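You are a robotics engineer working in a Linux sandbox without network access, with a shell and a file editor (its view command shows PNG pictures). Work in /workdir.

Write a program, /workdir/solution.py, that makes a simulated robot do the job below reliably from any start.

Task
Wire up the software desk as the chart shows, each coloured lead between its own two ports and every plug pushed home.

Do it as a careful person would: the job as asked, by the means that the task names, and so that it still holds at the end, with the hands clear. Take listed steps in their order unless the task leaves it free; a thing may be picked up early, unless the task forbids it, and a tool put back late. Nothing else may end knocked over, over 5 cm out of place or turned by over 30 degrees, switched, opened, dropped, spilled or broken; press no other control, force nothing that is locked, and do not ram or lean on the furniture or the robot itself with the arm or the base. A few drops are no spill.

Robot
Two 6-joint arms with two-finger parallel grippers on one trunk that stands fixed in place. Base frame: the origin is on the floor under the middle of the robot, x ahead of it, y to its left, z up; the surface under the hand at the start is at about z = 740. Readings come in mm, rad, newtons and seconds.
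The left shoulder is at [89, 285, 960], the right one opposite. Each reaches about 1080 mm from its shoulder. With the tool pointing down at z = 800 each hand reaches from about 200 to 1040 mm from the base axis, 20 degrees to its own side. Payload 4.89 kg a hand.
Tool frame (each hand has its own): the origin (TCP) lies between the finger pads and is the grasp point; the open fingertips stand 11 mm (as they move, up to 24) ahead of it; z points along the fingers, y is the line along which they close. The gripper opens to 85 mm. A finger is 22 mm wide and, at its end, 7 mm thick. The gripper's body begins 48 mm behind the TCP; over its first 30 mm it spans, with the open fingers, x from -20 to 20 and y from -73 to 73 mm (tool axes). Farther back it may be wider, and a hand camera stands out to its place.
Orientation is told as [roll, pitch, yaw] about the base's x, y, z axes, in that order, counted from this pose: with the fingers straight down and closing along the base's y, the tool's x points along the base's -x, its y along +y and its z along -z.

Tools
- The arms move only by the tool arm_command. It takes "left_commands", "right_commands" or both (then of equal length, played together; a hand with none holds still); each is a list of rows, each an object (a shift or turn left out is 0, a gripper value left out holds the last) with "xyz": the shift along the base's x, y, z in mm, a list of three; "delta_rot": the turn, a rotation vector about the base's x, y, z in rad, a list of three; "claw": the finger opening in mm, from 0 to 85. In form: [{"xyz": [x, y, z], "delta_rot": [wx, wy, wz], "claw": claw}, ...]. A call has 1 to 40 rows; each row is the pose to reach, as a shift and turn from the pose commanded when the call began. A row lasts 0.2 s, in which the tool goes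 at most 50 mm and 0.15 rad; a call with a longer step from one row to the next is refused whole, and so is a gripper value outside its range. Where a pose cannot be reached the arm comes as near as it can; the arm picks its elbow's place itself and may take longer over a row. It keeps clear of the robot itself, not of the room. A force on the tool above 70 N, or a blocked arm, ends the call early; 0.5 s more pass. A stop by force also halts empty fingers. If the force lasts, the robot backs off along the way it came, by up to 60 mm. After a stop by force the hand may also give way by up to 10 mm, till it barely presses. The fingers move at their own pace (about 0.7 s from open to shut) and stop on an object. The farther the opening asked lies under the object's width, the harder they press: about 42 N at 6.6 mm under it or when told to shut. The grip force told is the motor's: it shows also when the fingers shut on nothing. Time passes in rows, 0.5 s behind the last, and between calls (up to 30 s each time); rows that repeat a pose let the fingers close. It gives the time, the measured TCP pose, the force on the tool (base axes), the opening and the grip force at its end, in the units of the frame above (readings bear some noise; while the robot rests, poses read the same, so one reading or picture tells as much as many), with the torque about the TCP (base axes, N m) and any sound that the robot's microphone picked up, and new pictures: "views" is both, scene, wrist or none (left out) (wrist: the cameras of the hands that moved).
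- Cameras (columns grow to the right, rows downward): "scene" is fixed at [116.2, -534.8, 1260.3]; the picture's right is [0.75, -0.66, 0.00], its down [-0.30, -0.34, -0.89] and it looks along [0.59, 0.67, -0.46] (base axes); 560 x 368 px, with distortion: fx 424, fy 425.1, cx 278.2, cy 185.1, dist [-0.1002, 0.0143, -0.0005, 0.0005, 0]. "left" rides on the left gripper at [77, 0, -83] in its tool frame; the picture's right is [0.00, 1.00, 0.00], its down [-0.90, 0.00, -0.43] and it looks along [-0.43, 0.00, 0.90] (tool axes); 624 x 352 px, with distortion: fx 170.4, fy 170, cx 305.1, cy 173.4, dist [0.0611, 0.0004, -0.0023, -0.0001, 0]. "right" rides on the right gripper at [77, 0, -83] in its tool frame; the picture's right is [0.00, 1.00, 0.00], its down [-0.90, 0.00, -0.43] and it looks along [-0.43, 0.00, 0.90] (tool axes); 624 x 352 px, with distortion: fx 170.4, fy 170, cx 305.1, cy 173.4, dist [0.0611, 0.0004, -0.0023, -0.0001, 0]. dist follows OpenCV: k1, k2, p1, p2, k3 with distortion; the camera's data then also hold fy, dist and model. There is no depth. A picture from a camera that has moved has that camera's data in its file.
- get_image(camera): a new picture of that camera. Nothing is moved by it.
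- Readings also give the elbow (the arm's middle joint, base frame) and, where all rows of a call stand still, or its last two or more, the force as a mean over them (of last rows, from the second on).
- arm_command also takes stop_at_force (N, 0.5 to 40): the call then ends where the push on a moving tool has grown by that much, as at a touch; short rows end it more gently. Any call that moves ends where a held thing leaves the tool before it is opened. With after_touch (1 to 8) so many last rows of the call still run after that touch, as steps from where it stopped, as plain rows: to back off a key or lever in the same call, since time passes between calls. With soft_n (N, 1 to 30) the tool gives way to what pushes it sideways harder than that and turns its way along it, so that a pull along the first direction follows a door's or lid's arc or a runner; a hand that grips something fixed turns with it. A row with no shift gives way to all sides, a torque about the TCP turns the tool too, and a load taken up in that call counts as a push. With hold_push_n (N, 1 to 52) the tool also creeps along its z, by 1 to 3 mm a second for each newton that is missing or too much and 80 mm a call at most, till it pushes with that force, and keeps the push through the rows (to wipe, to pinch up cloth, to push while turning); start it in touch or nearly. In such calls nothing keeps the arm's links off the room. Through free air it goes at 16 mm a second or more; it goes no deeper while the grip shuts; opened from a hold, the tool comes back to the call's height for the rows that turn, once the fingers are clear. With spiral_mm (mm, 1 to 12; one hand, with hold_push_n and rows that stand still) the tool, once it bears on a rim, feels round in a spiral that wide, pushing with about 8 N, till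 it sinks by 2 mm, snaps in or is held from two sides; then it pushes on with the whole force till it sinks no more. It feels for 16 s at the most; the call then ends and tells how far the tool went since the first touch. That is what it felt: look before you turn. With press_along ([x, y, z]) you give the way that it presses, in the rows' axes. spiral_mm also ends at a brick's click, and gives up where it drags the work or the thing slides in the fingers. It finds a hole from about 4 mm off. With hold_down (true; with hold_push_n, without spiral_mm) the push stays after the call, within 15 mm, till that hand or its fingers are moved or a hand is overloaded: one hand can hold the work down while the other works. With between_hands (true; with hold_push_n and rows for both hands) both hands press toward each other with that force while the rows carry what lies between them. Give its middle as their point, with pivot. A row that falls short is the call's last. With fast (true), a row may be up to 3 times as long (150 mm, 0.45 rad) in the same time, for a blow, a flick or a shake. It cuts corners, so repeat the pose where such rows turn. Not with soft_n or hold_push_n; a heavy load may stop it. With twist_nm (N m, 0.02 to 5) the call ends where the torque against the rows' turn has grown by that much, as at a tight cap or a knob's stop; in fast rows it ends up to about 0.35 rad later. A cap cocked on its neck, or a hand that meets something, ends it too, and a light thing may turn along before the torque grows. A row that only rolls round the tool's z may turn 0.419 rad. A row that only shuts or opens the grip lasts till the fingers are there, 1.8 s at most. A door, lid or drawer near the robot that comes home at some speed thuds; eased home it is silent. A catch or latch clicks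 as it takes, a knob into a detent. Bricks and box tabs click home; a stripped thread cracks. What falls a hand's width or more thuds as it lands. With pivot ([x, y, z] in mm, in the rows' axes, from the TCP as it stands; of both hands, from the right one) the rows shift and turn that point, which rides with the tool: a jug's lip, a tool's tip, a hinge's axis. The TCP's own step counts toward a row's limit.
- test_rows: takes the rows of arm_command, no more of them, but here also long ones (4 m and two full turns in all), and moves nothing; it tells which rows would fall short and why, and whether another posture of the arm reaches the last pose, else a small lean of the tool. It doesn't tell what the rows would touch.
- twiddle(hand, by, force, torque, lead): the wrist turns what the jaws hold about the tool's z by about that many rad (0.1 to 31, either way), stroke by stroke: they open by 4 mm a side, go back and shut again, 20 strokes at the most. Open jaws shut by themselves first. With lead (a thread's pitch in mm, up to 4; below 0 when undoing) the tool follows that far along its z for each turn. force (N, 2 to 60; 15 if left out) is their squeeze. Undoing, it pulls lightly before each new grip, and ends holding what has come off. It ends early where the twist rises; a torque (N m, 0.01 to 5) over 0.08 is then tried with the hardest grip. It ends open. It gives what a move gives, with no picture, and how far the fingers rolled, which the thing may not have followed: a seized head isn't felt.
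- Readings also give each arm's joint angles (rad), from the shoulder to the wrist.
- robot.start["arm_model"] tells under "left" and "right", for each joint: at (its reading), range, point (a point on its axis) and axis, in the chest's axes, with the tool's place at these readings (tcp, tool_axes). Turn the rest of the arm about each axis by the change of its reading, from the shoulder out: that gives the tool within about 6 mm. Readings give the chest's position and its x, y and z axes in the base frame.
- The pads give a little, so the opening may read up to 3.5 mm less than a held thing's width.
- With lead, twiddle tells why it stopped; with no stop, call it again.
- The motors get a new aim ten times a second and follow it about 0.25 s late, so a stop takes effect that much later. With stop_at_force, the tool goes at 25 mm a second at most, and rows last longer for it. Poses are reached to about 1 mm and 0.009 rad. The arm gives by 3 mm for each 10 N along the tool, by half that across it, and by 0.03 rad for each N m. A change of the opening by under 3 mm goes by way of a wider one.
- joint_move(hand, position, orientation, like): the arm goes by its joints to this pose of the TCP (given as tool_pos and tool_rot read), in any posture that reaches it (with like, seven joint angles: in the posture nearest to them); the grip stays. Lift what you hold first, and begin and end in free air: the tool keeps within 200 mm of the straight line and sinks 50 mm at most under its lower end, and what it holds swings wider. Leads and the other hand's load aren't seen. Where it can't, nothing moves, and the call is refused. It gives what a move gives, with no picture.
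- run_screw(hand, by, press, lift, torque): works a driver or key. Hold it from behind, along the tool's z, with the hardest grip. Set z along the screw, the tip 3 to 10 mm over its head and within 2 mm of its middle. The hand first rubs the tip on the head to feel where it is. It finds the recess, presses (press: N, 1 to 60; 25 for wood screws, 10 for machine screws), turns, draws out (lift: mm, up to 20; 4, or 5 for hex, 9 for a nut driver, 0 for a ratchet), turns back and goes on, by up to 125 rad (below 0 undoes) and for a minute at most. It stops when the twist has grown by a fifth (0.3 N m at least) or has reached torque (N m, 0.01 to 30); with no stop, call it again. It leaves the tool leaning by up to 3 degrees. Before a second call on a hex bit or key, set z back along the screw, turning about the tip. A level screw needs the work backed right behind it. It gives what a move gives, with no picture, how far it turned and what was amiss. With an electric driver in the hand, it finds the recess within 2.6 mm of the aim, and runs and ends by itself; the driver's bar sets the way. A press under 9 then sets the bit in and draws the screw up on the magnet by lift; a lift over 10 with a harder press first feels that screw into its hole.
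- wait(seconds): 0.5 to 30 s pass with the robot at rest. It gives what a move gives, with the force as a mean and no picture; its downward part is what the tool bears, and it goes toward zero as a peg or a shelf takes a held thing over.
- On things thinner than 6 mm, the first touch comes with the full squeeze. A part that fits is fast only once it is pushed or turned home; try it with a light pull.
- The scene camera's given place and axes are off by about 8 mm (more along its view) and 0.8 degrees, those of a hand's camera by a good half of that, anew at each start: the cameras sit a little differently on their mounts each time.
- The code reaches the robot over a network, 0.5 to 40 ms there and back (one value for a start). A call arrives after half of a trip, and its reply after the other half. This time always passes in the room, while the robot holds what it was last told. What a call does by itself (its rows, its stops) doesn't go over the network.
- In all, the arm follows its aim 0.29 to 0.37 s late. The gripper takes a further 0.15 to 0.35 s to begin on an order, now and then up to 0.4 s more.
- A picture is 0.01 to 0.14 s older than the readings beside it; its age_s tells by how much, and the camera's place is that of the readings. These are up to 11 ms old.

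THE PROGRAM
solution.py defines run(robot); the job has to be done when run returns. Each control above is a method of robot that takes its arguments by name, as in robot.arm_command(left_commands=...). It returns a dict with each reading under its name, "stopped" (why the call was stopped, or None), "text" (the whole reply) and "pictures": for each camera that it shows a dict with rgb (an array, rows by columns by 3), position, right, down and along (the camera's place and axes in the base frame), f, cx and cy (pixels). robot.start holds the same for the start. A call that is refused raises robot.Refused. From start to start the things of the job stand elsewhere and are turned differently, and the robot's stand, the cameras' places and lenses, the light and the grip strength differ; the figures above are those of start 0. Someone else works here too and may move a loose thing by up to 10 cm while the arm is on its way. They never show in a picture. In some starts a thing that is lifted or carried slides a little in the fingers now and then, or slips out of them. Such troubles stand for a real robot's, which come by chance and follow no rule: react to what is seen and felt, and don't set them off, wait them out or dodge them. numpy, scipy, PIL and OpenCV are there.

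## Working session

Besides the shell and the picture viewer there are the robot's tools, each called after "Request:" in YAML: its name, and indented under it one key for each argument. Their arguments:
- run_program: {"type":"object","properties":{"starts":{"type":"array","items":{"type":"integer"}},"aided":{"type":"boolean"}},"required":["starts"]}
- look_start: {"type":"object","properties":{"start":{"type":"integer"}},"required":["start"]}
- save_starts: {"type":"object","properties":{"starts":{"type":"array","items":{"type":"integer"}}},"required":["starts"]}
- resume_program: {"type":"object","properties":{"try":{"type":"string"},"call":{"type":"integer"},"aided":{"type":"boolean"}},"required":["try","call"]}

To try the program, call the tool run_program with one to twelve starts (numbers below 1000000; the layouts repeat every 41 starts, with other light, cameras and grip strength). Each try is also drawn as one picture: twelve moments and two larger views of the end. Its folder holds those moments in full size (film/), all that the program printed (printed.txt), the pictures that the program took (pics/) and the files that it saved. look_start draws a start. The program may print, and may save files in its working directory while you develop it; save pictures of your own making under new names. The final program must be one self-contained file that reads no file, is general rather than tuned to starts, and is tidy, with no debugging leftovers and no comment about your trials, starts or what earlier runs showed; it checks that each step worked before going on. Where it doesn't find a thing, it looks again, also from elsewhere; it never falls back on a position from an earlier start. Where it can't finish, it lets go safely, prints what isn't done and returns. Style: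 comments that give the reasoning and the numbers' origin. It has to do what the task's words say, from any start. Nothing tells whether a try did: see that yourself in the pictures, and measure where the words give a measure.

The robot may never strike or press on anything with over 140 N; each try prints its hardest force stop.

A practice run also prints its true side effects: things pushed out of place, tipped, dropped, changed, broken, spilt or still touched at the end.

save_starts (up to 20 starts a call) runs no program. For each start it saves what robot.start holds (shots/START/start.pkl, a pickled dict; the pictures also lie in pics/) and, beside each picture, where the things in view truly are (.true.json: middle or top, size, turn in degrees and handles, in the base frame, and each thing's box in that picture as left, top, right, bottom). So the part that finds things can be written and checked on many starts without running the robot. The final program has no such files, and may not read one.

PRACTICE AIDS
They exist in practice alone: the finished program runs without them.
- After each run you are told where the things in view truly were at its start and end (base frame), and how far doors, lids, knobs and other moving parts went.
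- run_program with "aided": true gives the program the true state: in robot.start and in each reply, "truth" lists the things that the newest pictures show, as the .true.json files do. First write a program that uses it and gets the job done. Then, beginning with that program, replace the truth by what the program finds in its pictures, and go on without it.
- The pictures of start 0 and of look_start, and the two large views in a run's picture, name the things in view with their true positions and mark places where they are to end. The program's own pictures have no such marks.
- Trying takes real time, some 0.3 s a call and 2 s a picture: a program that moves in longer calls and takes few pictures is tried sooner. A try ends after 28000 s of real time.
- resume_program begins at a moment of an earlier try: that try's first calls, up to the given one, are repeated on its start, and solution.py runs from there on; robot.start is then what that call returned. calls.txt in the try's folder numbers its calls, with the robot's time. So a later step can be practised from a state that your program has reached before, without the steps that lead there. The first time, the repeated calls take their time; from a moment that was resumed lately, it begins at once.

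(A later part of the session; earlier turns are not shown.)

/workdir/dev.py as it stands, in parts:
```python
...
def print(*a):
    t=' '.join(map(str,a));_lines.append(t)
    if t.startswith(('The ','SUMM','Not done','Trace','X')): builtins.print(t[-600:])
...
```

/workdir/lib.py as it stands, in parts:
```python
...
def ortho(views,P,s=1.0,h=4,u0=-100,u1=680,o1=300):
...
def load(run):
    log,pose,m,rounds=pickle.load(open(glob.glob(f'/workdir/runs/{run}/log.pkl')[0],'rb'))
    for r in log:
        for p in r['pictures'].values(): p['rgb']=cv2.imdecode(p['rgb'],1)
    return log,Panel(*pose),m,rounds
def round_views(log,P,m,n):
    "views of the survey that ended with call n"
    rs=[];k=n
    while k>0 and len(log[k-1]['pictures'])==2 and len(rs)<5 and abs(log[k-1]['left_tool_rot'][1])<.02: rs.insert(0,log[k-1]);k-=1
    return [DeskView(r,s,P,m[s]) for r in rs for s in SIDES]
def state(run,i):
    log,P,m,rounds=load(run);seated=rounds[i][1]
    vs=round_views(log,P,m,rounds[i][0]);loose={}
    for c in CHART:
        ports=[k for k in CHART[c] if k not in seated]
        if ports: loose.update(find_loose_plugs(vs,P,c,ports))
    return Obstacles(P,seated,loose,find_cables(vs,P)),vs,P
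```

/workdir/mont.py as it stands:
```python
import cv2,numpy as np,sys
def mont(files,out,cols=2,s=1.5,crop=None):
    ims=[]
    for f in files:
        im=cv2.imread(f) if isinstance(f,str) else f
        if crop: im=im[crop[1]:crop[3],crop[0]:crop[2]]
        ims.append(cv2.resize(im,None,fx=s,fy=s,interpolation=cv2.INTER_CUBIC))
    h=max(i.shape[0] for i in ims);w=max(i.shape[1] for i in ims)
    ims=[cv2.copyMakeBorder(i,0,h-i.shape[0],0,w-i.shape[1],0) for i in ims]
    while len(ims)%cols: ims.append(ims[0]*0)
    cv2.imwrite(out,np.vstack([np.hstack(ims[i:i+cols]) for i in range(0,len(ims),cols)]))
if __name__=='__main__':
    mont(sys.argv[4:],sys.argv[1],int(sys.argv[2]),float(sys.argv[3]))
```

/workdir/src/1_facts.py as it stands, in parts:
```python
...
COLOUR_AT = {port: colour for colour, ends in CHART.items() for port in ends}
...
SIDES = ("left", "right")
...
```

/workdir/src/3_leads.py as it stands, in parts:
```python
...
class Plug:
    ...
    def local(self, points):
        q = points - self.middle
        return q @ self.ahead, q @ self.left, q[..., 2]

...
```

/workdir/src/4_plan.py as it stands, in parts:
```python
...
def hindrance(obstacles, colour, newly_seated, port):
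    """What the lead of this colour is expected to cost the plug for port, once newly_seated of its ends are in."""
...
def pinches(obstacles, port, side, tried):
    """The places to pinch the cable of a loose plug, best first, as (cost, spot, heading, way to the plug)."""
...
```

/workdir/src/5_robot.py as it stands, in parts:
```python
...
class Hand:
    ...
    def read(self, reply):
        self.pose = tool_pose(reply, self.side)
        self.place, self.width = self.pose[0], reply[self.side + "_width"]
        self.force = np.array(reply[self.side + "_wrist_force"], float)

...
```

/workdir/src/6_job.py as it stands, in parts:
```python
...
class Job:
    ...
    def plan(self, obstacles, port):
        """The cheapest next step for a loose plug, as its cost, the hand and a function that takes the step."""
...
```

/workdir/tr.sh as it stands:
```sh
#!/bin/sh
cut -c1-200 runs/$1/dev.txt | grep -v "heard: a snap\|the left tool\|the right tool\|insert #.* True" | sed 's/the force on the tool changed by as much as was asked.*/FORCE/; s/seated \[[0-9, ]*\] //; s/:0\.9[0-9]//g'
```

Request:
run_program:
  starts: [0,2,12,16,1,5,6,7,8,9,10,11]
  aided: true

```text
start 0: the program ran to its end; ended at 794 s after 244 calls; force stops 0; side effects: none; picture: runs/016_start0/film.png
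truly, at the start (base frame, mm): red patch lead middle [548.0, 211.0, 743.0]; red banana plug middle [673.0, 229.0, 745.0], turned -92.0 degrees; red banana plug middle [671.0, 185.0, 745.0], turned -92.0 degrees; black patch lead middle [603.0, 356.0, 743.0]; black banana plug middle [728.0, 365.0, 745.0], turned -96.0 degrees; black banana plug middle [723.0, 322.0, 745.0], turned -96.0 degrees; blue patch lead middle [587.0, -9.0, 743.0]; blue network plug middle [700.0, 41.0, 745.0], turned -76.0 degrees; blue network plug middle [710.0, -2.0, 745.0], turned -76.0 degrees; green patch lead middle [568.0, 136.0, 742.0]; green audio plug middle [692.0, 141.0, 744.0], turned -98.0 degrees; green audio plug middle [686.0, 97.0, 744.0], turned -98.0 degrees; yellow patch lead middle [567.0, -236.0, 742.0]; yellow barrel plug middle [682.0, -210.0, 745.0], turned -86.0 degrees; yellow usb plug middle [691.0, -246.0, 744.0], turned -93.0 degrees; white patch lead middle [642.0, -130.0, 742.0]
truly, at the end (base frame, mm): red patch lead middle [654.0, 268.0, 758.0]; red banana plug middle [772.0, 337.0, 772.0], turned -90.0 degrees; red banana plug middle [772.0, 223.0, 772.0], turned -90.0 degrees; black patch lead middle [653.0, 245.0, 758.0]; black banana plug middle [772.0, 291.0, 772.0], turned -90.0 degrees; black banana plug middle [772.0, 179.0, 772.0], turned -90.0 degrees; blue patch lead middle [665.0, 28.0, 758.0]; blue network plug middle [772.0, 135.0, 772.0], turned -90.0 degrees; blue network plug middle [772.0, -80.0, 772.0], turned -90.0 degrees; green patch lead middle [653.0, 61.0, 756.0]; green audio plug middle [773.0, 91.0, 772.0], turned -90.0 degrees; green audio plug middle [773.0, 29.0, 772.0], turned -90.0 degrees; yellow patch lead middle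 [664.0, -123.0, 756.0]; yellow barrel plug middle [771.0, -15.0, 772.0], turned -90.0 degrees; yellow usb plug middle [770.0, -193.0, 772.0], turned -89.0 degrees; white patch lead middle [675.0, -206.0, 761.0]
The white plug for hub 2: the fingers closed on 0.0 mm.
SUMMARY seated 12 tries {1: 2, 11: 3} tows 2 pops 0 clock 794 real 1276 cpu 173

start 2: the program ran to its end; ended at 844 s after 241 calls; force stops 0; side effects: none; picture: runs/016_start2/film.png
truly, at the start (base frame, mm): red patch lead middle [676.0, 90.0, 743.0]; red banana plug middle [789.0, 145.0, 745.0], turned -74.0 degrees; red banana plug middle [801.0, 103.0, 745.0], turned -74.0 degrees; black patch lead middle [577.0, 164.0, 743.0]; black banana plug middle [680.0, 235.0, 745.0], turned -65.0 degrees; black banana plug middle [699.0, 195.0, 745.0], turned -65.0 degrees; blue patch lead middle [658.0, -65.0, 745.0]; blue network plug middle [781.0, -84.0, 745.0], turned -107.0 degrees; blue network plug middle [766.0, -126.0, 745.0], turned -109.0 degrees; green patch lead middle [621.0, -9.0, 744.0]; green audio plug middle [735.0, 39.0, 745.0], turned -77.0 degrees; green audio plug middle [744.0, -4.0, 745.0], turned -81.0 degrees; yellow patch lead middle [575.0, -337.0, 742.0]; yellow barrel plug middle [689.0, -294.0, 745.0], turned -79.0 degrees; yellow usb plug middle [696.0, -337.0, 744.0], turned -79.0 degrees; white patch lead middle [548.0, -43.0, 744.0]
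truly, at the end (base frame, mm): red patch lead middle [705.0, 162.0, 757.0]; red banana plug middle [822.0, 237.0, 772.0], turned -90.0 degrees; red banana plug middle [822.0, 123.0, 772.0], turned -90.0 degrees; black patch lead middle [702.0, 142.0, 758.0]; black banana plug middle [822.0, 191.0, 772.0], turned -90.0 degrees; black banana plug middle [822.0, 79.0, 772.0], turned -90.0 degrees; blue patch lead middle [715.0, -75.0, 756.0]; blue network plug middle [822.0, 35.0, 772.0], turned -89.0 degrees; blue network plug middle [822.0, -180.0, 772.0], turned -90.0 degrees; green patch lead middle [703.0, -41.0, 757.0]; green audio plug middle [823.0, -9.0, 772.0], turned -90.0 degrees; green audio plug middle [823.0, -71.0, 772.0], turned -90.0 degrees; yellow patch lead middle [710.0, -203.0, 757.0]; yellow barrel plug middle [821.0, -115.0, 772.0], turned -90.0 degrees; yellow usb plug middle [821.0, -292.0, 772.0], turned -90.0 degrees; white patch lead middle [706.0, -277.0, 759.0]
The white plug for hub 2: it no longer lay where it was seen.
The white plug for hub 2: it no longer lay where it was seen.
The white plug for flasher POWER: it no longer lay where it was seen.
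The white plug for flasher POWER: it no longer lay where it was seen.
SUMMARY seated 12 tries {9: 4, 11: 4} tows 2 pops 0 clock 844 real 1342 cpu 190

start 12: the program ran to its end; ended at 1258 s after 368 calls; force stops 0; side effects: none; picture: runs/016_start12/film.png
truly, at the start (base frame, mm): red patch lead middle [618.0, 11.0, 743.0]; red banana plug middle [726.0, 43.0, 745.0], turned -96.0 degrees; red banana plug middle [754.0, -7.0, 745.0], turned -87.0 degrees; black patch lead middle [471.0, 41.0, 743.0]; black banana plug middle [581.0, 100.0, 745.0], turned -70.0 degrees; black banana plug middle [596.0, 61.0, 745.0], turned -75.0 degrees; blue patch lead middle [575.0, -38.0, 746.0]; blue network plug middle [688.0, -90.0, 745.0], turned -121.0 degrees; blue network plug middle [661.0, -125.0, 745.0], turned -124.0 degrees; green patch lead middle [545.0, -7.0, 743.0]; green audio plug middle [672.0, -4.0, 744.0], turned -96.0 degrees; green audio plug middle [660.0, -42.0, 745.0], turned -94.0 degrees; yellow patch lead middle [631.0, -301.0, 742.0]; yellow barrel plug middle [753.0, -302.0, 745.0], turned -101.0 degrees; yellow usb plug middle [744.0, -345.0, 744.0], turned -101.0 degrees; white patch lead middle [526.0, -189.0, 742.0]
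truly, at the end (base frame, mm): red patch lead middle [652.0, 180.0, 757.0]; red banana plug middle [772.0, 237.0, 772.0], turned -90.0 degrees; red banana plug middle [772.0, 123.0, 772.0], turned -90.0 degrees; black patch lead middle [652.0, 137.0, 758.0]; black banana plug middle [772.0, 191.0, 772.0], turned -90.0 degrees; black banana plug middle [772.0, 79.0, 772.0], turned -90.0 degrees; blue patch lead middle [665.0, -71.0, 756.0]; blue network plug middle [772.0, 35.0, 772.0], turned -88.0 degrees; blue network plug middle [772.0, -179.0, 772.0], turned -91.0 degrees; green patch lead middle [620.0, -52.0, 760.0]; green audio plug middle [773.0, -9.0, 772.0], turned -90.0 degrees; green audio plug middle [528.0, 42.0, 746.0], turned -12.0 degrees; yellow patch lead middle [669.0, -231.0, 759.0]; yellow barrel plug middle [771.0, -115.0, 772.0], turned -89.0 degrees; yellow usb plug middle [770.0, -293.0, 772.0], turned -89.0 degrees; white patch lead middle [656.0, -276.0, 758.0]
The green plug for speaker LINE: it did not snap home.
The green plug for speaker LINE: it did not snap home.
The green plug for speaker LINE: the fingers closed on 10.7 mm.
The green plug for speaker LINE: the fingers closed on 10.4 mm.
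The green plug for speaker LINE: the fingers closed on 10.8 mm.
The green plug for speaker LINE: the fingers closed on 10.4 mm.
The green plug for speaker LINE: the fingers closed on 10.3 mm.
The green plug for speaker LINE: the fingers closed on 10.4 mm.
Not done: green to speaker LINE.
SUMMARY seated 11 tries {6: 12} tows 4 pops 0 clock 1258 real 1804 cpu 239

start 16: the program ran to its end; ended at 786 s after 226 calls; force stops 0; side effects: none; picture: runs/016_start16/film.png
truly, at the start (base frame, mm): red patch lead middle [730.0, 21.0, 743.0]; red banana plug middle [836.0, 88.0, 745.0], turned -68.0 degrees; red banana plug middle [852.0, 47.0, 745.0], turned -68.0 degrees; black patch lead middle [679.0, 225.0, 743.0]; black banana plug middle [803.0, 207.0, 745.0], turned -108.0 degrees; black banana plug middle [790.0, 165.0, 745.0], turned -108.0 degrees; blue patch lead middle [713.0, -80.0, 745.0]; blue network plug middle [829.0, -133.0, 745.0], turned -122.0 degrees; blue network plug middle [790.0, -174.0, 745.0], turned -127.0 degrees; green patch lead middle [734.0, -47.0, 744.0]; green audio plug middle [850.0, 2.0, 744.0], turned -80.0 degrees; green audio plug middle [856.0, -43.0, 745.0], turned -72.0 degrees; yellow patch lead middle [719.0, -422.0, 742.0]; yellow barrel plug middle [834.0, -393.0, 745.0], turned -79.0 degrees; yellow usb plug middle [842.0, -436.0, 744.0], turned -79.0 degrees; white patch lead middle [696.0, -246.0, 742.0]
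truly, at the end (base frame, mm): red patch lead middle [755.0, 113.0, 756.0]; red banana plug middle [872.0, 187.0, 772.0], turned -90.0 degrees; red banana plug middle [872.0, 73.0, 772.0], turned -90.0 degrees; black patch lead middle [752.0, 93.0, 758.0]; black banana plug middle [872.0, 141.0, 772.0], turned -90.0 degrees; black banana plug middle [872.0, 29.0, 772.0], turned -90.0 degrees; blue patch lead middle [771.0, -120.0, 762.0]; blue network plug middle [872.0, -15.0, 772.0], turned -89.0 degrees; blue network plug middle [872.0, -229.0, 772.0], turned -91.0 degrees; green patch lead middle [770.0, -94.0, 758.0]; green audio plug middle [873.0, -59.0, 772.0], turned -89.0 degrees; green audio plug middle [873.0, -121.0, 772.0], turned -90.0 degrees; yellow patch lead middle [761.0, -246.0, 761.0]; yellow barrel plug middle [871.0, -165.0, 772.0], turned -90.0 degrees; yellow usb plug middle [870.0, -343.0, 773.0], turned -90.0 degrees; white patch lead middle [755.0, -331.0, 756.0]
SUMMARY seated 12 tries {4: 3, 10: 2} tows 3 pops 0 clock 785 real 1335 cpu 170

start 1: the program ran to its end; ended at 662 s after 196 calls; force stops 0; side effects: none; picture: runs/016_start1/film.png
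truly, at the start (base frame, mm): red patch lead middle [679.0, 123.0, 743.0]; red banana plug middle [805.0, 117.0, 745.0], turned -103.0 degrees; red banana plug middle [795.0, 74.0, 745.0], turned -103.0 degrees; black patch lead middle [680.0, 311.0, 743.0]; black banana plug middle [803.0, 286.0, 745.0], turned -111.0 degrees; black banana plug middle [787.0, 245.0, 745.0], turned -111.0 degrees; blue patch lead middle [578.0, -79.0, 744.0]; blue network plug middle [689.0, -27.0, 745.0], turned -75.0 degrees; blue network plug middle [702.0, -69.0, 746.0], turned -77.0 degrees; green patch lead middle [608.0, 38.0, 742.0]; green audio plug middle [731.0, 54.0, 744.0], turned -93.0 degrees; green audio plug middle [729.0, 11.0, 744.0], turned -93.0 degrees; yellow patch lead middle [563.0, -220.0, 742.0]; yellow barrel plug middle [685.0, -233.0, 745.0], turned -106.0 degrees; yellow usb plug middle [672.0, -275.0, 744.0], turned -106.0 degrees; white patch lead middle [681.0, -116.0, 742.0]
truly, at the end (base frame, mm): red patch lead middle [702.0, 231.0, 759.0]; red banana plug middle [822.0, 287.0, 772.0], turned -90.0 degrees; red banana plug middle [822.0, 173.0, 772.0], turned -90.0 degrees; black patch lead middle [692.0, 242.0, 749.0]; black banana plug middle [822.0, 241.0, 772.0], turned -90.0 degrees; black banana plug middle [801.0, 245.0, 745.0], turned -71.0 degrees; blue patch lead middle [714.0, -23.0, 759.0]; blue network plug middle [822.0, 85.0, 773.0], turned -90.0 degrees; blue network plug middle [822.0, -130.0, 772.0], turned -90.0 degrees; green patch lead middle [703.0, 11.0, 756.0]; green audio plug middle [823.0, 41.0, 772.0], turned -90.0 degrees; green audio plug middle [823.0, -21.0, 772.0], turned -90.0 degrees; yellow patch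 lead middle [709.0, -153.0, 758.0]; yellow barrel plug middle [821.0, -65.0, 772.0], turned -90.0 degrees; yellow usb plug middle [820.0, -243.0, 773.0], turned -91.0 degrees; white patch lead middle [705.0, -233.0, 755.0]
Not done: black to tester -.
SUMMARY seated 11 tries {} tows 0 pops 0 clock 662 real 1067 cpu 151

start 5: the program ran to its end; ended at 650 s after 218 calls; force stops 0; side effects: none; picture: runs/016_start5/film.png
truly, at the start (base frame, mm): red patch lead middle [606.0, 215.0, 744.0]; red banana plug middle [723.0, 255.0, 745.0], turned -79.0 degrees; red banana plug middle [733.0, 221.0, 745.0], turned -80.0 degrees; black patch lead middle [601.0, 269.0, 743.0]; black banana plug middle [696.0, 352.0, 745.0], turned -59.0 degrees; black banana plug middle [719.0, 313.0, 745.0], turned -63.0 degrees; blue patch lead middle [636.0, 21.0, 743.0]; blue network plug middle [759.0, 31.0, 745.0], turned -96.0 degrees; blue network plug middle [755.0, -13.0, 745.0], turned -96.0 degrees; green patch lead middle [631.0, 158.0, 744.0]; green audio plug middle [755.0, 133.0, 744.0], turned -106.0 degrees; green audio plug middle [735.0, 95.0, 744.0], turned -115.0 degrees; yellow patch lead middle [690.0, -123.0, 742.0]; yellow barrel plug middle [808.0, -156.0, 745.0], turned -115.0 degrees; yellow usb plug middle [787.0, -195.0, 744.0], turned -116.0 degrees; white patch lead middle [665.0, -84.0, 744.0]
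truly, at the end (base frame, mm): red patch lead middle [702.0, 279.0, 756.0]; red banana plug middle [822.0, 337.0, 772.0], turned -90.0 degrees; red banana plug middle [822.0, 223.0, 772.0], turned -90.0 degrees; black patch lead middle [702.0, 233.0, 757.0]; black banana plug middle [822.0, 291.0, 772.0], turned -90.0 degrees; black banana plug middle [822.0, 179.0, 772.0], turned -90.0 degrees; blue patch lead middle [714.0, 26.0, 759.0]; blue network plug middle [822.0, 135.0, 773.0], turned -90.0 degrees; blue network plug middle [822.0, -80.0, 772.0], turned -90.0 degrees; green patch lead middle [704.0, 52.0, 756.0]; green audio plug middle [823.0, 91.0, 772.0], turned -90.0 degrees; green audio plug middle [823.0, 29.0, 772.0], turned -89.0 degrees; yellow patch lead middle [713.0, -123.0, 759.0]; yellow barrel plug middle [821.0, -15.0, 772.0], turned -89.0 degrees; yellow usb plug middle [820.0, -193.0, 772.0], turned -89.0 degrees; white patch lead middle [708.0, -168.0, 758.0]
SUMMARY seated 12 tries {} tows 0 pops 0 clock 649 real 1022 cpu 122

start 6: the program ran to its end; ended at 729 s after 238 calls; force stops 0; side effects: none; picture: runs/016_start6/film.png
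truly, at the start (base frame, mm): red patch lead middle [652.0, 73.0, 743.0]; red banana plug middle [773.0, 40.0, 745.0], turned -115.0 degrees; red banana plug middle [755.0, 0.0, 745.0], turned -115.0 degrees; black patch lead middle [613.0, 214.0, 743.0]; black banana plug middle [738.0, 202.0, 745.0], turned -105.0 degrees; black banana plug middle [726.0, 160.0, 745.0], turned -105.0 degrees; blue patch lead middle [582.0, -193.0, 743.0]; blue network plug middle [698.0, -144.0, 745.0], turned -76.0 degrees; blue network plug middle [702.0, -180.0, 745.0], turned -76.0 degrees; green patch lead middle [649.0, -123.0, 742.0]; green audio plug middle [748.0, -56.0, 744.0], turned -57.0 degrees; green audio plug middle [772.0, -93.0, 744.0], turned -57.0 degrees; yellow patch lead middle [661.0, -379.0, 742.0]; yellow barrel plug middle [780.0, -352.0, 745.0], turned -88.0 degrees; yellow usb plug middle [781.0, -396.0, 744.0], turned -88.0 degrees; white patch lead middle [618.0, -245.0, 744.0]
truly, at the end (base frame, mm): red patch lead middle [705.0, 114.0, 756.0]; red banana plug middle [822.0, 187.0, 772.0], turned -90.0 degrees; red banana plug middle [822.0, 73.0, 772.0], turned -90.0 degrees; black patch lead middle [703.0, 93.0, 758.0]; black banana plug middle [822.0, 141.0, 772.0], turned -90.0 degrees; black banana plug middle [822.0, 29.0, 772.0], turned -90.0 degrees; blue patch lead middle [715.0, -122.0, 758.0]; blue network plug middle [822.0, -15.0, 772.0], turned -90.0 degrees; blue network plug middle [822.0, -229.0, 772.0], turned -91.0 degrees; green patch lead middle [704.0, -75.0, 756.0]; green audio plug middle [823.0, -59.0, 772.0], turned -90.0 degrees; green audio plug middle [823.0, -121.0, 772.0], turned -90.0 degrees; yellow patch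 lead middle [712.0, -271.0, 760.0]; yellow barrel plug middle [821.0, -165.0, 772.0], turned -90.0 degrees; yellow usb plug middle [820.0, -343.0, 772.0], turned -88.0 degrees; white patch lead middle [709.0, -313.0, 758.0]
SUMMARY seated 12 tries {7: 2} tows 1 pops 0 clock 729 real 1179 cpu 158

start 7: the program ran to its end; ended at 840 s after 253 calls; force stops 0; side effects: none; picture: runs/016_start7/film.png
truly, at the start (base frame, mm): red patch lead middle [667.0, 133.0, 744.0]; red banana plug middle [784.0, 103.0, 745.0], turned -114.0 degrees; red banana plug middle [775.0, 61.0, 745.0], turned -116.0 degrees; black patch lead middle [646.0, 200.0, 743.0]; black banana plug middle [774.0, 217.0, 745.0], turned -90.0 degrees; black banana plug middle [765.0, 183.0, 745.0], turned -89.0 degrees; blue patch lead middle [634.0, -155.0, 743.0]; blue network plug middle [760.0, -152.0, 745.0], turned -101.0 degrees; blue network plug middle [749.0, -194.0, 745.0], turned -97.0 degrees; green patch lead middle [725.0, -61.0, 742.0]; green audio plug middle [835.0, -4.0, 744.0], turned -73.0 degrees; green audio plug middle [848.0, -47.0, 744.0], turned -73.0 degrees; yellow patch lead middle [735.0, -275.0, 742.0]; yellow barrel plug middle [855.0, -252.0, 745.0], turned -90.0 degrees; yellow usb plug middle [855.0, -296.0, 744.0], turned -90.0 degrees; white patch lead middle [579.0, -100.0, 743.0]
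truly, at the end (base frame, mm): red patch lead middle [754.0, 118.0, 756.0]; red banana plug middle [872.0, 187.0, 772.0], turned -90.0 degrees; red banana plug middle [872.0, 73.0, 772.0], turned -90.0 degrees; black patch lead middle [753.0, 97.0, 758.0]; black banana plug middle [872.0, 141.0, 772.0], turned -90.0 degrees; black banana plug middle [872.0, 29.0, 772.0], turned -90.0 degrees; blue patch lead middle [764.0, -121.0, 760.0]; blue network plug middle [872.0, -15.0, 772.0], turned -90.0 degrees; blue network plug middle [873.0, -230.0, 772.0], turned -90.0 degrees; green patch lead middle [755.0, -106.0, 755.0]; green audio plug middle [873.0, -59.0, 772.0], turned -89.0 degrees; green audio plug middle [873.0, -121.0, 772.0], turned -89.0 degrees; yellow patch lead middle [760.0, -253.0, 757.0]; yellow barrel plug middle [871.0, -165.0, 773.0], turned -90.0 degrees; yellow usb plug middle [870.0, -343.0, 772.0], turned -91.0 degrees; white patch lead middle [755.0, -337.0, 758.0]
The black plug for tester -: the fingers closed on 0.0 mm.
SUMMARY seated 12 tries {3: 3, 9: 2} tows 2 pops 0 clock 839 real 1345 cpu 189

start 8: the program ran to its end; ended at 835 s after 275 calls; force stops 0; side effects: none; picture: runs/016_start8/film.png
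truly, at the start (base frame, mm): red patch lead middle [634.0, 240.0, 743.0]; red banana plug middle [759.0, 244.0, 745.0], turned -99.0 degrees; red banana plug middle [753.0, 200.0, 745.0], turned -99.0 degrees; black patch lead middle [633.0, 346.0, 743.0]; black banana plug middle [748.0, 395.0, 745.0], turned -77.0 degrees; black banana plug middle [758.0, 352.0, 745.0], turned -77.0 degrees; blue patch lead middle [682.0, 99.0, 743.0]; blue network plug middle [799.0, 57.0, 745.0], turned -121.0 degrees; blue network plug middle [776.0, 20.0, 745.0], turned -121.0 degrees; green patch lead middle [677.0, 175.0, 742.0]; green audio plug middle [801.0, 164.0, 744.0], turned -104.0 degrees; green audio plug middle [790.0, 121.0, 744.0], turned -106.0 degrees; yellow patch lead middle [681.0, -188.0, 742.0]; yellow barrel plug middle [797.0, -151.0, 745.0], turned -83.0 degrees; yellow usb plug middle [802.0, -194.0, 744.0], turned -83.0 degrees; white patch lead middle [699.0, -73.0, 742.0]
truly, at the end (base frame, mm): red patch lead middle [752.0, 332.0, 757.0]; red banana plug middle [872.0, 387.0, 772.0], turned -90.0 degrees; red banana plug middle [872.0, 273.0, 772.0], turned -90.0 degrees; black patch lead middle [752.0, 282.0, 756.0]; black banana plug middle [872.0, 341.0, 772.0], turned -90.0 degrees; black banana plug middle [872.0, 229.0, 772.0], turned -90.0 degrees; blue patch lead middle [764.0, 78.0, 759.0]; blue network plug middle [872.0, 185.0, 772.0], turned -90.0 degrees; blue network plug middle [872.0, -30.0, 772.0], turned -91.0 degrees; green patch lead middle [753.0, 110.0, 755.0]; green audio plug middle [873.0, 141.0, 772.0], turned -90.0 degrees; green audio plug middle [873.0, 79.0, 772.0], turned -90.0 degrees; yellow patch lead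 middle [763.0, -56.0, 759.0]; yellow barrel plug middle [870.0, 34.0, 772.0], turned -87.0 degrees; yellow usb plug middle [870.0, -143.0, 773.0], turned -90.0 degrees; white patch lead middle [767.0, -95.0, 760.0]
The yellow plug for speaker 5V: the hand did not get over it.
The yellow plug for speaker 5V: the hand did not get over it.
The yellow plug for speaker 5V: the hand did not get over it.
SUMMARY seated 12 tries {7: 5, 10: 3} tows 3 pops 0 clock 834 real 1276 cpu 164

start 9: the program ran to its end; ended at 1010 s after 275 calls; force stops 0; side effects: none; picture: runs/016_start9/film.png
truly, at the start (base frame, mm): red patch lead middle [593.0, 115.0, 743.0]; red banana plug middle [698.0, 184.0, 745.0], turned -67.0 degrees; red banana plug middle [715.0, 144.0, 745.0], turned -67.0 degrees; black patch lead middle [516.0, 262.0, 743.0]; black banana plug middle [641.0, 262.0, 745.0], turned -100.0 degrees; black banana plug middle [633.0, 219.0, 745.0], turned -100.0 degrees; blue patch lead middle [573.0, -7.0, 744.0]; blue network plug middle [694.0, -34.0, 745.0], turned -114.0 degrees; blue network plug middle [676.0, -75.0, 746.0], turned -111.0 degrees; green patch lead middle [615.0, -14.0, 743.0]; green audio plug middle [707.0, 68.0, 744.0], turned -61.0 degrees; green audio plug middle [732.0, 29.0, 744.0], turned -59.0 degrees; yellow patch lead middle [640.0, -304.0, 742.0]; yellow barrel plug middle [761.0, -291.0, 745.0], turned -94.0 degrees; yellow usb plug middle [757.0, -335.0, 744.0], turned -94.0 degrees; white patch lead middle [520.0, -144.0, 742.0]
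truly, at the end (base frame, mm): red patch lead middle [652.0, 229.0, 756.0]; red banana plug middle [772.0, 287.0, 772.0], turned -90.0 degrees; red banana plug middle [772.0, 173.0, 772.0], turned -90.0 degrees; black patch lead middle [652.0, 182.0, 757.0]; black banana plug middle [772.0, 241.0, 772.0], turned -89.0 degrees; black banana plug middle [772.0, 129.0, 772.0], turned -90.0 degrees; blue patch lead middle [664.0, -20.0, 759.0]; blue network plug middle [772.0, 85.0, 773.0], turned -89.0 degrees; blue network plug middle [773.0, -130.0, 772.0], turned -90.0 degrees; green patch lead middle [653.0, 6.0, 755.0]; green audio plug middle [773.0, 41.0, 772.0], turned -90.0 degrees; green audio plug middle [773.0, -21.0, 772.0], turned -90.0 degrees; yellow patch lead middle [659.0, -153.0, 758.0]; yellow barrel plug middle [771.0, -65.0, 772.0], turned -90.0 degrees; yellow usb plug middle [770.0, -242.0, 773.0], turned -92.0 degrees; white patch lead middle [655.0, -230.0, 757.0]
The blue plug for tester SERVICE: the fingers closed on 0.1 mm.
SUMMARY seated 12 tries {4: 3, 8: 2, 10: 2} tows 3 pops 0 clock 1010 real 1611 cpu 282

start 10: the program ran to its end; ended at 756 s after 235 calls; force stops 0; side effects: none; picture: runs/016_start10/film.png
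truly, at the start (base frame, mm): red patch lead middle [630.0, 190.0, 743.0]; red banana plug middle [754.0, 171.0, 745.0], turned -109.0 degrees; red banana plug middle [740.0, 129.0, 745.0], turned -109.0 degrees; black patch lead middle [656.0, 272.0, 743.0]; black banana plug middle [780.0, 288.0, 745.0], turned -93.0 degrees; black banana plug middle [778.0, 244.0, 745.0], turned -93.0 degrees; blue patch lead middle [627.0, -44.0, 743.0]; blue network plug middle [748.0, -19.0, 745.0], turned -89.0 degrees; blue network plug middle [749.0, -64.0, 745.0], turned -89.0 degrees; green patch lead middle [585.0, 49.0, 742.0]; green audio plug middle [703.0, 87.0, 744.0], turned -82.0 degrees; green audio plug middle [709.0, 43.0, 744.0], turned -82.0 degrees; yellow patch lead middle [668.0, -236.0, 742.0]; yellow barrel plug middle [789.0, -220.0, 745.0], turned -94.0 degrees; yellow usb plug middle [786.0, -264.0, 744.0], turned -93.0 degrees; white patch lead middle [623.0, -239.0, 744.0]
truly, at the end (base frame, mm): red patch lead middle [691.0, 175.0, 749.0]; red banana plug middle [801.0, 183.0, 745.0], turned -104.0 degrees; red banana plug middle [822.0, 173.0, 772.0], turned -90.0 degrees; black patch lead middle [702.0, 184.0, 759.0]; black banana plug middle [822.0, 241.0, 772.0], turned -90.0 degrees; black banana plug middle [822.0, 129.0, 772.0], turned -90.0 degrees; blue patch lead middle [715.0, -23.0, 758.0]; blue network plug middle [822.0, 85.0, 772.0], turned -89.0 degrees; blue network plug middle [822.0, -130.0, 772.0], turned -90.0 degrees; green patch lead middle [703.0, 7.0, 756.0]; green audio plug middle [823.0, 41.0, 772.0], turned -90.0 degrees; green audio plug middle [823.0, -21.0, 772.0], turned -89.0 degrees; yellow patch lead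 middle [715.0, -179.0, 761.0]; yellow barrel plug middle [820.0, -66.0, 772.0], turned -87.0 degrees; yellow usb plug middle [820.0, -243.0, 772.0], turned -89.0 degrees; white patch lead middle [706.0, -225.0, 758.0]
Not done: red to supply +.
SUMMARY seated 11 tries {11: 2} tows 1 pops 0 clock 755 real 1312 cpu 205

start 11: the program ran to its end; ended at 998 s after 290 calls; force stops 0; side effects: none; picture: runs/016_start11/film.png
truly, at the start (base frame, mm): red patch lead middle [661.0, 257.0, 743.0]; red banana plug middle [788.0, 253.0, 745.0], turned -103.0 degrees; red banana plug middle [775.0, 211.0, 745.0], turned -98.0 degrees; black patch lead middle [597.0, 271.0, 744.0]; black banana plug middle [697.0, 348.0, 745.0], turned -65.0 degrees; black banana plug middle [715.0, 308.0, 745.0], turned -62.0 degrees; blue patch lead middle [642.0, -47.0, 745.0]; blue network plug middle [758.0, -15.0, 745.0], turned -77.0 degrees; blue network plug middle [767.0, -58.0, 745.0], turned -77.0 degrees; green patch lead middle [629.0, 132.0, 742.0]; green audio plug middle [752.0, 149.0, 744.0], turned -93.0 degrees; green audio plug middle [750.0, 105.0, 744.0], turned -93.0 degrees; yellow patch lead middle [677.0, -186.0, 742.0]; yellow barrel plug middle [776.0, -115.0, 745.0], turned -65.0 degrees; yellow usb plug middle [794.0, -156.0, 744.0], turned -65.0 degrees; white patch lead middle [579.0, -39.0, 742.0]
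truly, at the end (base frame, mm): red patch lead middle [702.0, 281.0, 755.0]; red banana plug middle [822.0, 337.0, 772.0], turned -90.0 degrees; red banana plug middle [822.0, 223.0, 772.0], turned -90.0 degrees; black patch lead middle [685.0, 284.0, 757.0]; black banana plug middle [822.0, 291.0, 772.0], turned -90.0 degrees; black banana plug middle [644.0, 363.0, 747.0], turned -71.0 degrees; blue patch lead middle [715.0, 32.0, 761.0]; blue network plug middle [822.0, 135.0, 772.0], turned -90.0 degrees; blue network plug middle [822.0, -80.0, 772.0], turned -90.0 degrees; green patch lead middle [703.0, 57.0, 756.0]; green audio plug middle [823.0, 91.0, 772.0], turned -90.0 degrees; green audio plug middle [823.0, 29.0, 772.0], turned -90.0 degrees; yellow patch lead middle [709.0, -103.0, 760.0]; yellow barrel plug middle [821.0, -15.0, 773.0], turned -90.0 degrees; yellow usb plug middle [820.0, -193.0, 772.0], turned -91.0 degrees; white patch lead middle [705.0, -185.0, 758.0]
The black plug for tester -: it did not snap home.
The black plug for tester -: the fingers closed on 12.2 mm.
The black plug for tester -: it did not snap home.
Not done: black to tester -.
SUMMARY seated 11 tries {3: 5} tows 2 pops 0 clock 998 real 1571 cpu 252
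```

```bash
cd /workdir; cat > cs.sh <<'E'
#!/bin/sh
# very short trace
./tr.sh $1 | grep -v "take #.* True\|^#\|^panel" | sed 's/ | gap 0.5//; s/sweep None //; s/ (right hand)//; s/ (left hand)//; s/connect //; s/stopped in row/st/' | cut -c1-130
E
chmod +x cs.sh; ./cs.sh 016_start1; ./cs.sh 016_start10; cat > films.py <<'E'
exec(open('lib.py').read())
# films.py "[(run,[rounds]),...]" scale u0 u1 o1
a=sys.argv;s=float(a[2]);u0,u1,o1=(int(x) for x in a[3:6]) if len(a)>3 else (-80,660,260)
ims=[]
for run,sel in eval(a[1]):
  log,P,m,rounds=load(run)
  for i in sel:
    if i>=len(rounds): break
    n=rounds[i][0];im,px=ortho(round_views(log,P,m,n),P,s,o1=o1,u0=u0,u1=u1)
    cv2.putText(im,'%s r%d'%(run[9:],i%len(rounds)),(5,im.shape[0]-6),0,.5,(255,0,255),1);ims.append(im)
mont(ims,'v/a.png',max(1,int(1900/ims[0].shape[1])),1)
E
python films.py "[('016_start1',[0,1,2,3,4,-1]),('016_start10',[0,1,2,3,4,-1])]" 1.0 -70 245 250
```

```text
  1 black left (-2,34,5) yaw -21 back 19.5 tilt 15 sw 0 open 20 cost 0.6
  0 red left (168,33,5) yaw -12 back 19.5 tilt 10 sw 0 open 20 cost 0.6
  2 red left (209,43,5) yaw -35 back 19.5 tilt 15 sw 0 open 20 cost 0.6
  7 yellow right (519,150,5) yaw -16 back 22.5 tilt 15 sw 0 open 20 cost 3.1
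  11 white right (489,71,6) yaw -38 back 16.5 tilt 10 sw 0 open 26 cost 1.1
  10 yellow right (562,150,6) yaw -74 back 16.5 tilt 10 sw 0 open 26 cost 3.1
     #90 st 7: FORCE
  9 white right (473,18,5) yaw 3 back 19.5 tilt 10 sw 0 open 22 cost 2.3
  6 green right (276,108,4) yaw -2 back 16.5 tilt 15 sw 0 open 19 cost 1.6
  5 green left (219,90,4) yaw 34 back 16.5 tilt 15 sw 0 open 19 cost 1.2
  8 blue right (369,132,6) yaw 31 | gap 4.4 sweep [-6. 10.] back 16.5 tilt 10 sw 0 open 24 cost 14.0
  4 blue left (307,137,6) yaw 55 | gap 4.4 sweep [-3. 17.] back 16.5 tilt 10 sw 0 open 24 cost 14.5
Not done: black to tester -.
SUMMARY seated 11 tries {} tows 0 pops 0 clock 662 real 1067 cpu 151
  2 red left (155,98,5) yaw -19 back 19.5 tilt 10 sw 0 open 20 cost 0.5
  3 black left (44,60,4) yaw -3 back 19.5 tilt 10 sw 0 open 20 cost 0.5
  1 black left (2,56,4) yaw 26 back 19.5 tilt 10 sw 0 open 20 cost 0.5
  8 blue right (351,87,5) yaw 1 back 16.5 tilt 15 sw 0 open 24 cost 1.0
  7 yellow right (507,44,5) yaw -4 back 19.5 tilt 15 sw 0 open 20 cost 1.0
  6 green right (246,128,3) yaw 7 back 16.5 tilt 15 sw 0 open 19 cost 1.1
  5 green left (194,123,5) yaw 49 back 16.5 tilt 15 sw 0 open 19 cost 1.2
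  10 yellow right (548,43,3) yaw -33 back 16.5 tilt 10 sw 0 open 26 cost 4.8
  4 blue left (308,84,5) yaw 26 | gap 4.4 sweep [-2. 28.] back 16.5 tilt 10 sw 0 open 24 cost 14.8
     #173 st 10: FORCE
     #179 st 11: FORCE
     #186 st 12: FORCE
  PART 11 (443,123,24) None
  11 white right (460,117,5) yaw 12 back 25.5 tilt 15 sw 0 open 22 cost 8.0
  9 white right (416,93,4) yaw 39 back 16.5 tilt 10 sw 0 open 22 cost 12.1
     #215 st 7: FORCE
Not done: red to supply +.
SUMMARY seated 11 tries {11: 2} tows 1 pops 0 clock 755 real 1312 cpu 205
```

View /workdir/v/a.png

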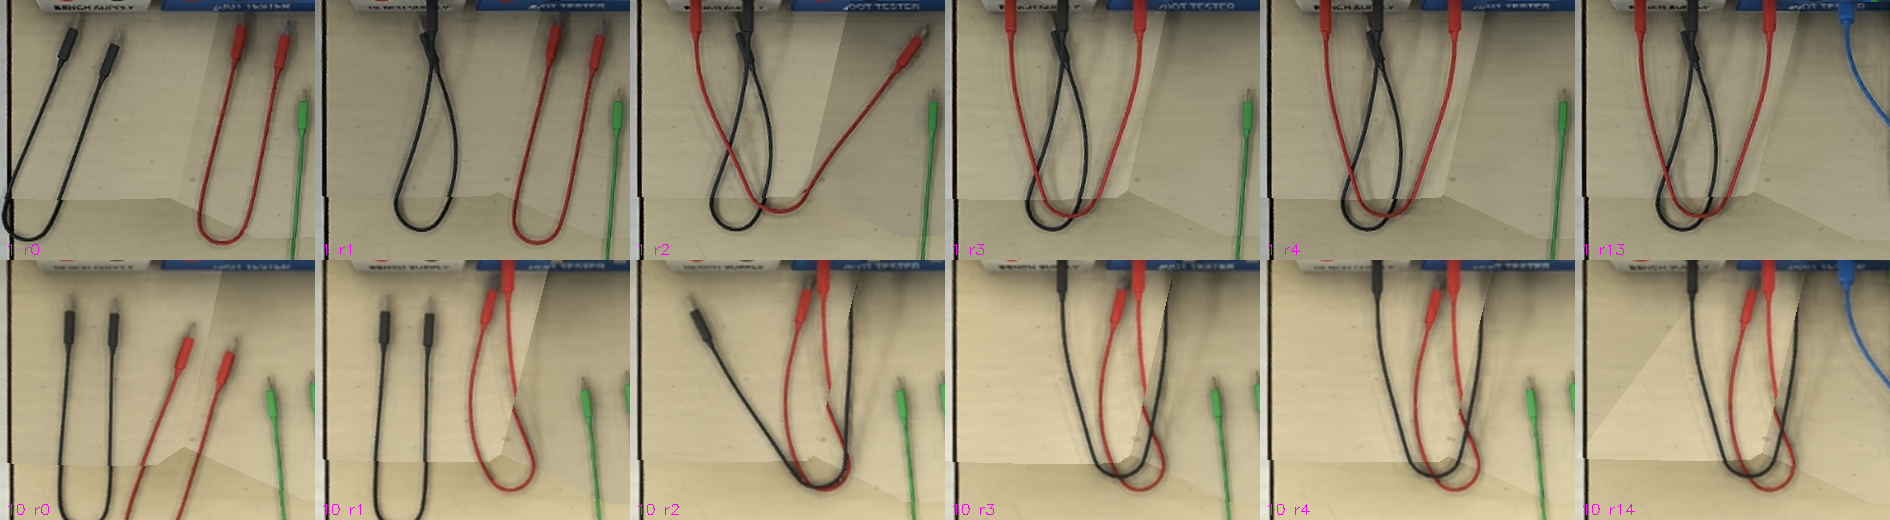

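```bash
cd /workdir && cat >> lib.py <<'E'
class FakeHand:
    def __init__(s,side): s.side=side
def fakejob(P,ob):
    j=Job.__new__(Job);j.panel=P;j.hands=[FakeHand(s) for s in SIDES];j.placed=set(ob.seated);j.latched=set(ob.seated)
    j.tries=dict.fromkeys(COLOUR_AT,0);j.misses=dict.fromkeys(COLOUR_AT,0);j.touched=[];return j
def plans(run,i,ks=None):
    ob,vs,P=state(run,i);j=fakejob(P,ob)
    for k,p in ob.loose.items():
        if ks and k not in ks: continue
        c,h,st=j.plan(ob,k);print(run,i,k,p.colour,np.round(P.local(p.middle)),round(np.degrees(p.yaw)),'fit %.2f cost %.1f'%(p.fit,c),st and st.func.__name__)
    return ob,vs,P,j
E
python - <<'E'
exec(open('/workdir/lib.py').read())
for run in ('016_start1','016_start10'):
    ob,vs,P,j=plans(run,0,[0,1,2,3])
    for c,ends in (('black',(1,3)),('red',(0,2))):
        for a,b in permutations(ends): print(c,a,'first hinders',b,hindrance(ob,c,frozenset([a]),b))
    ob,vs,P,j=plans(run,-1)
    for k in ob.loose: print([(round(c,1),np.round(P.local(s)).tolist(),round(l)) for c,s,y,l in pinches(ob,k,'left',[])][:12])
E
grep "^#" runs/016_start1/dev.txt | sed -n '1p;$p'; grep "^#" runs/016_start10/dev.txt | sed -n '1p;$p'
```

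```text
016_start1 0 0 red [168.  34.   5.] -13 fit 0.95 cost 0.6 connect
016_start1 0 2 red [211.  43.   5.] -13 fit 0.94 cost 0.5 connect
016_start1 0 1 black [-2. 34.  5.] -21 fit 0.92 cost 0.6 connect
016_start1 0 3 black [39. 50.  5.] -22 fit 0.93 cost 0.5 connect
black 1 first hinders 3 31.95566496471151
black 3 first hinders 1 2.0
red 0 first hinders 2 1.8021422901355015
red 2 first hinders 0 10.0
016_start1 -1 3 black [-66. 176.   3.] 173 fit 0.54 cost 100.0 None
[]
016_start10 0 0 red [113.  84.   5.] -19 fit 0.94 cost 0.5 connect
016_start10 0 2 red [155.  98.   5.] -19 fit 0.94 cost 0.5 connect
016_start10 0 1 black [-1. 58.  4.] -3 fit 0.93 cost 0.5 connect
016_start10 0 3 black [43. 60.  4.] -3 fit 0.84 cost 0.5 connect
black 1 first hinders 3 19.892284943030674
black 3 first hinders 1 0.8149421530774329
red 0 first hinders 2 0.0
red 2 first hinders 0 10.0
016_start10 -1 0 red [102.  41.   6.] 168 fit 0.70 cost 100.0 None
[]
#8 r0 t=28 seated [] loose 0:0.95 2:0.94 1:0.92 3:0.93 4:0.95 8:0.94 5:0.93 6:0.89 7:0.94 10:0.94 9:0.90 11:0.89
#195 r13 t=655 seated [0, 1, 2, 4, 5, 6, 7, 8, 9, 10, 11] loose 3:0.59
#8 r0 t=26 seated [] loose 0:0.94 2:0.94 1:0.93 3:0.84 4:0.94 8:0.94 5:0.94 6:0.93 7:0.94 10:0.95 9:0.90 11:0.84
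#234 r14 t=751 seated [1, 2, 3, 4, 5, 6, 7, 8, 9, 10, 11] loose 0:0.63
```

```bash
cd /workdir && ./cs.sh 016_start12 | tail -32; ./cs.sh 016_start11 | tail -22; python films.py "[('016_start12',[0,6,7,8,9,10,11,12,13,14,15,-1]),('016_start11',[0,1,2,3,11,12,13,14,15,16,17,-1])]" 0.72 -70 365 300
```

```text
  0 red left (193,60,5) yaw -5 back 19.5 tilt 10 sw 0 open 20 cost 0.5
  2 red left (241,45,5) yaw -26 back 19.5 tilt 10 sw 0 open 20 cost 0.5
  1 black left (140,207,4) yaw 18 back 22.5 tilt 15 sw 0 open 20 cost 2.6
  3 black left (163,147,4) yaw -47 back 19.5 tilt 10 sw 0 open 20 cost 0.5
  4 blue left (323,95,5) yaw -34 | gap 4.4 back 16.5 tilt 10 sw 0 open 24 cost 6.0
  11 white right (480,150,6) yaw -20 sweep [8. 9.] back 19.5 tilt 10 sw 0 open 26 cost 7.9
  9 white right (426,118,4) yaw 47 EDGE| gap 0.5 sweep [-9.  8.] back 16.5 tilt 10 sw 0 open 22 cost 7.1
  5 green right (180,102,4) yaw 19 back 19.5 tilt 10 sw 0 open 19 cost 1.5
  6 green right (188,69,6) yaw 50 back 16.5 tilt 10 sw 0 open 15 cost 14.3
    insert #221 False past home [-18.2  -0.    0.5] w 9.4
The green plug for speaker LINE: it did not snap home.
  6 green right (177,117,9) yaw 80 back 16.5 tilt 15 sw 0 open 19 cost 1.6
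    insert #246 False past home [-16.6  -1.    2.5] w 9.4
The green plug for speaker LINE: it did not snap home.
  TOW 6 (277,127,24) (282,207,31) None
  6 green right (191,198,8) yaw 118 back 16.5 tilt 15 sw 0 open 19 cost 1.2
The green plug for speaker LINE: the fingers closed on 10.7 mm.
  6 green right (191,198,8) yaw 118 back 16.5 tilt 15 sw 0 open 19 cost 1.2
The green plug for speaker LINE: the fingers closed on 10.4 mm.
  TOW 6 (246,179,24) (271,204,31) None
  6 green right (202,207,7) yaw 118 back 16.5 tilt 15 sw 0 open 19 cost 1.2
The green plug for speaker LINE: the fingers closed on 10.8 mm.
  6 green right (202,207,8) yaw 118 back 16.5 tilt 15 sw 0 open 19 cost 1.2
The green plug for speaker LINE: the fingers closed on 10.4 mm.
  TOW 6 (269,186,24) (291,159,31) None
  6 green right (227,191,7) yaw 126 back 16.5 tilt 15 sw 0 open 19 cost 1.2
The green plug for speaker LINE: the fingers closed on 10.3 mm.
  6 green right (227,191,8) yaw 126 back 16.5 tilt 15 sw 0 open 19 cost 1.2
The green plug for speaker LINE: the fingers closed on 10.4 mm.
  TOW 6 (294,153,24) (324,228,31) None
Not done: green to speaker LINE.
SUMMARY seated 11 tries {6: 12} tows 4 pops 0 clock 1258 real 1804 cpu 239
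  5 green left (190,81,4) yaw 26 back 16.5 tilt 15 sw 0 open 19 cost 1.2
  10 yellow right (495,39,4) yaw 24 back 19.5 tilt 10 sw 0 open 26 cost 1.2
     #110 st 10: FORCE
     #116 st 10: FORCE
     #122 st 10: FORCE
  PART 3 (-6,131,24) None
  1 black left (-21,145,4) yaw 26 back 19.5 tilt 10 sw 0 open 20 cost 1.8
  3 black left (-31,101,8) yaw 74 back 19.5 tilt 15 sw 0 open 20 cost 0.5
    insert #164 False past home [-21.4   0.6   0.2] w 10.1
The black plug for tester -: it did not snap home.
  4 blue left (353,76,5) yaw 12 back 16.5 tilt 21 sw 0 open 24 cost 0.9
  11 white right (459,169,5) yaw -34 back 16.5 tilt 10 sw 0 open 26 cost 1.1
  7 yellow right (455,57,5) yaw 23 back 19.5 tilt 15 sw 0 open 20 cost 1.0
  9 white right (421,127,4) yaw 55 back 22.5 tilt 10 sw 0 open 22 cost 2.8
  3 black left (-33,102,11) yaw 57 back 22.5 tilt 15 sw 0 open 20 cost 0.7
The black plug for tester -: the fingers closed on 12.2 mm.
  TOW 3 (49,143,24) (16,216,31) None
  3 black left (-28,188,6) yaw -67 back 19.5 tilt 10 sw 0 open 20 cost 0.5
    insert #275 False past home [-20.2   1.7  -0.2] w 10.2
The black plug for tester -: it did not snap home.
Not done: black to tester -.
SUMMARY seated 11 tries {3: 5} tows 2 pops 0 clock 998 real 1571 cpu 252
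```

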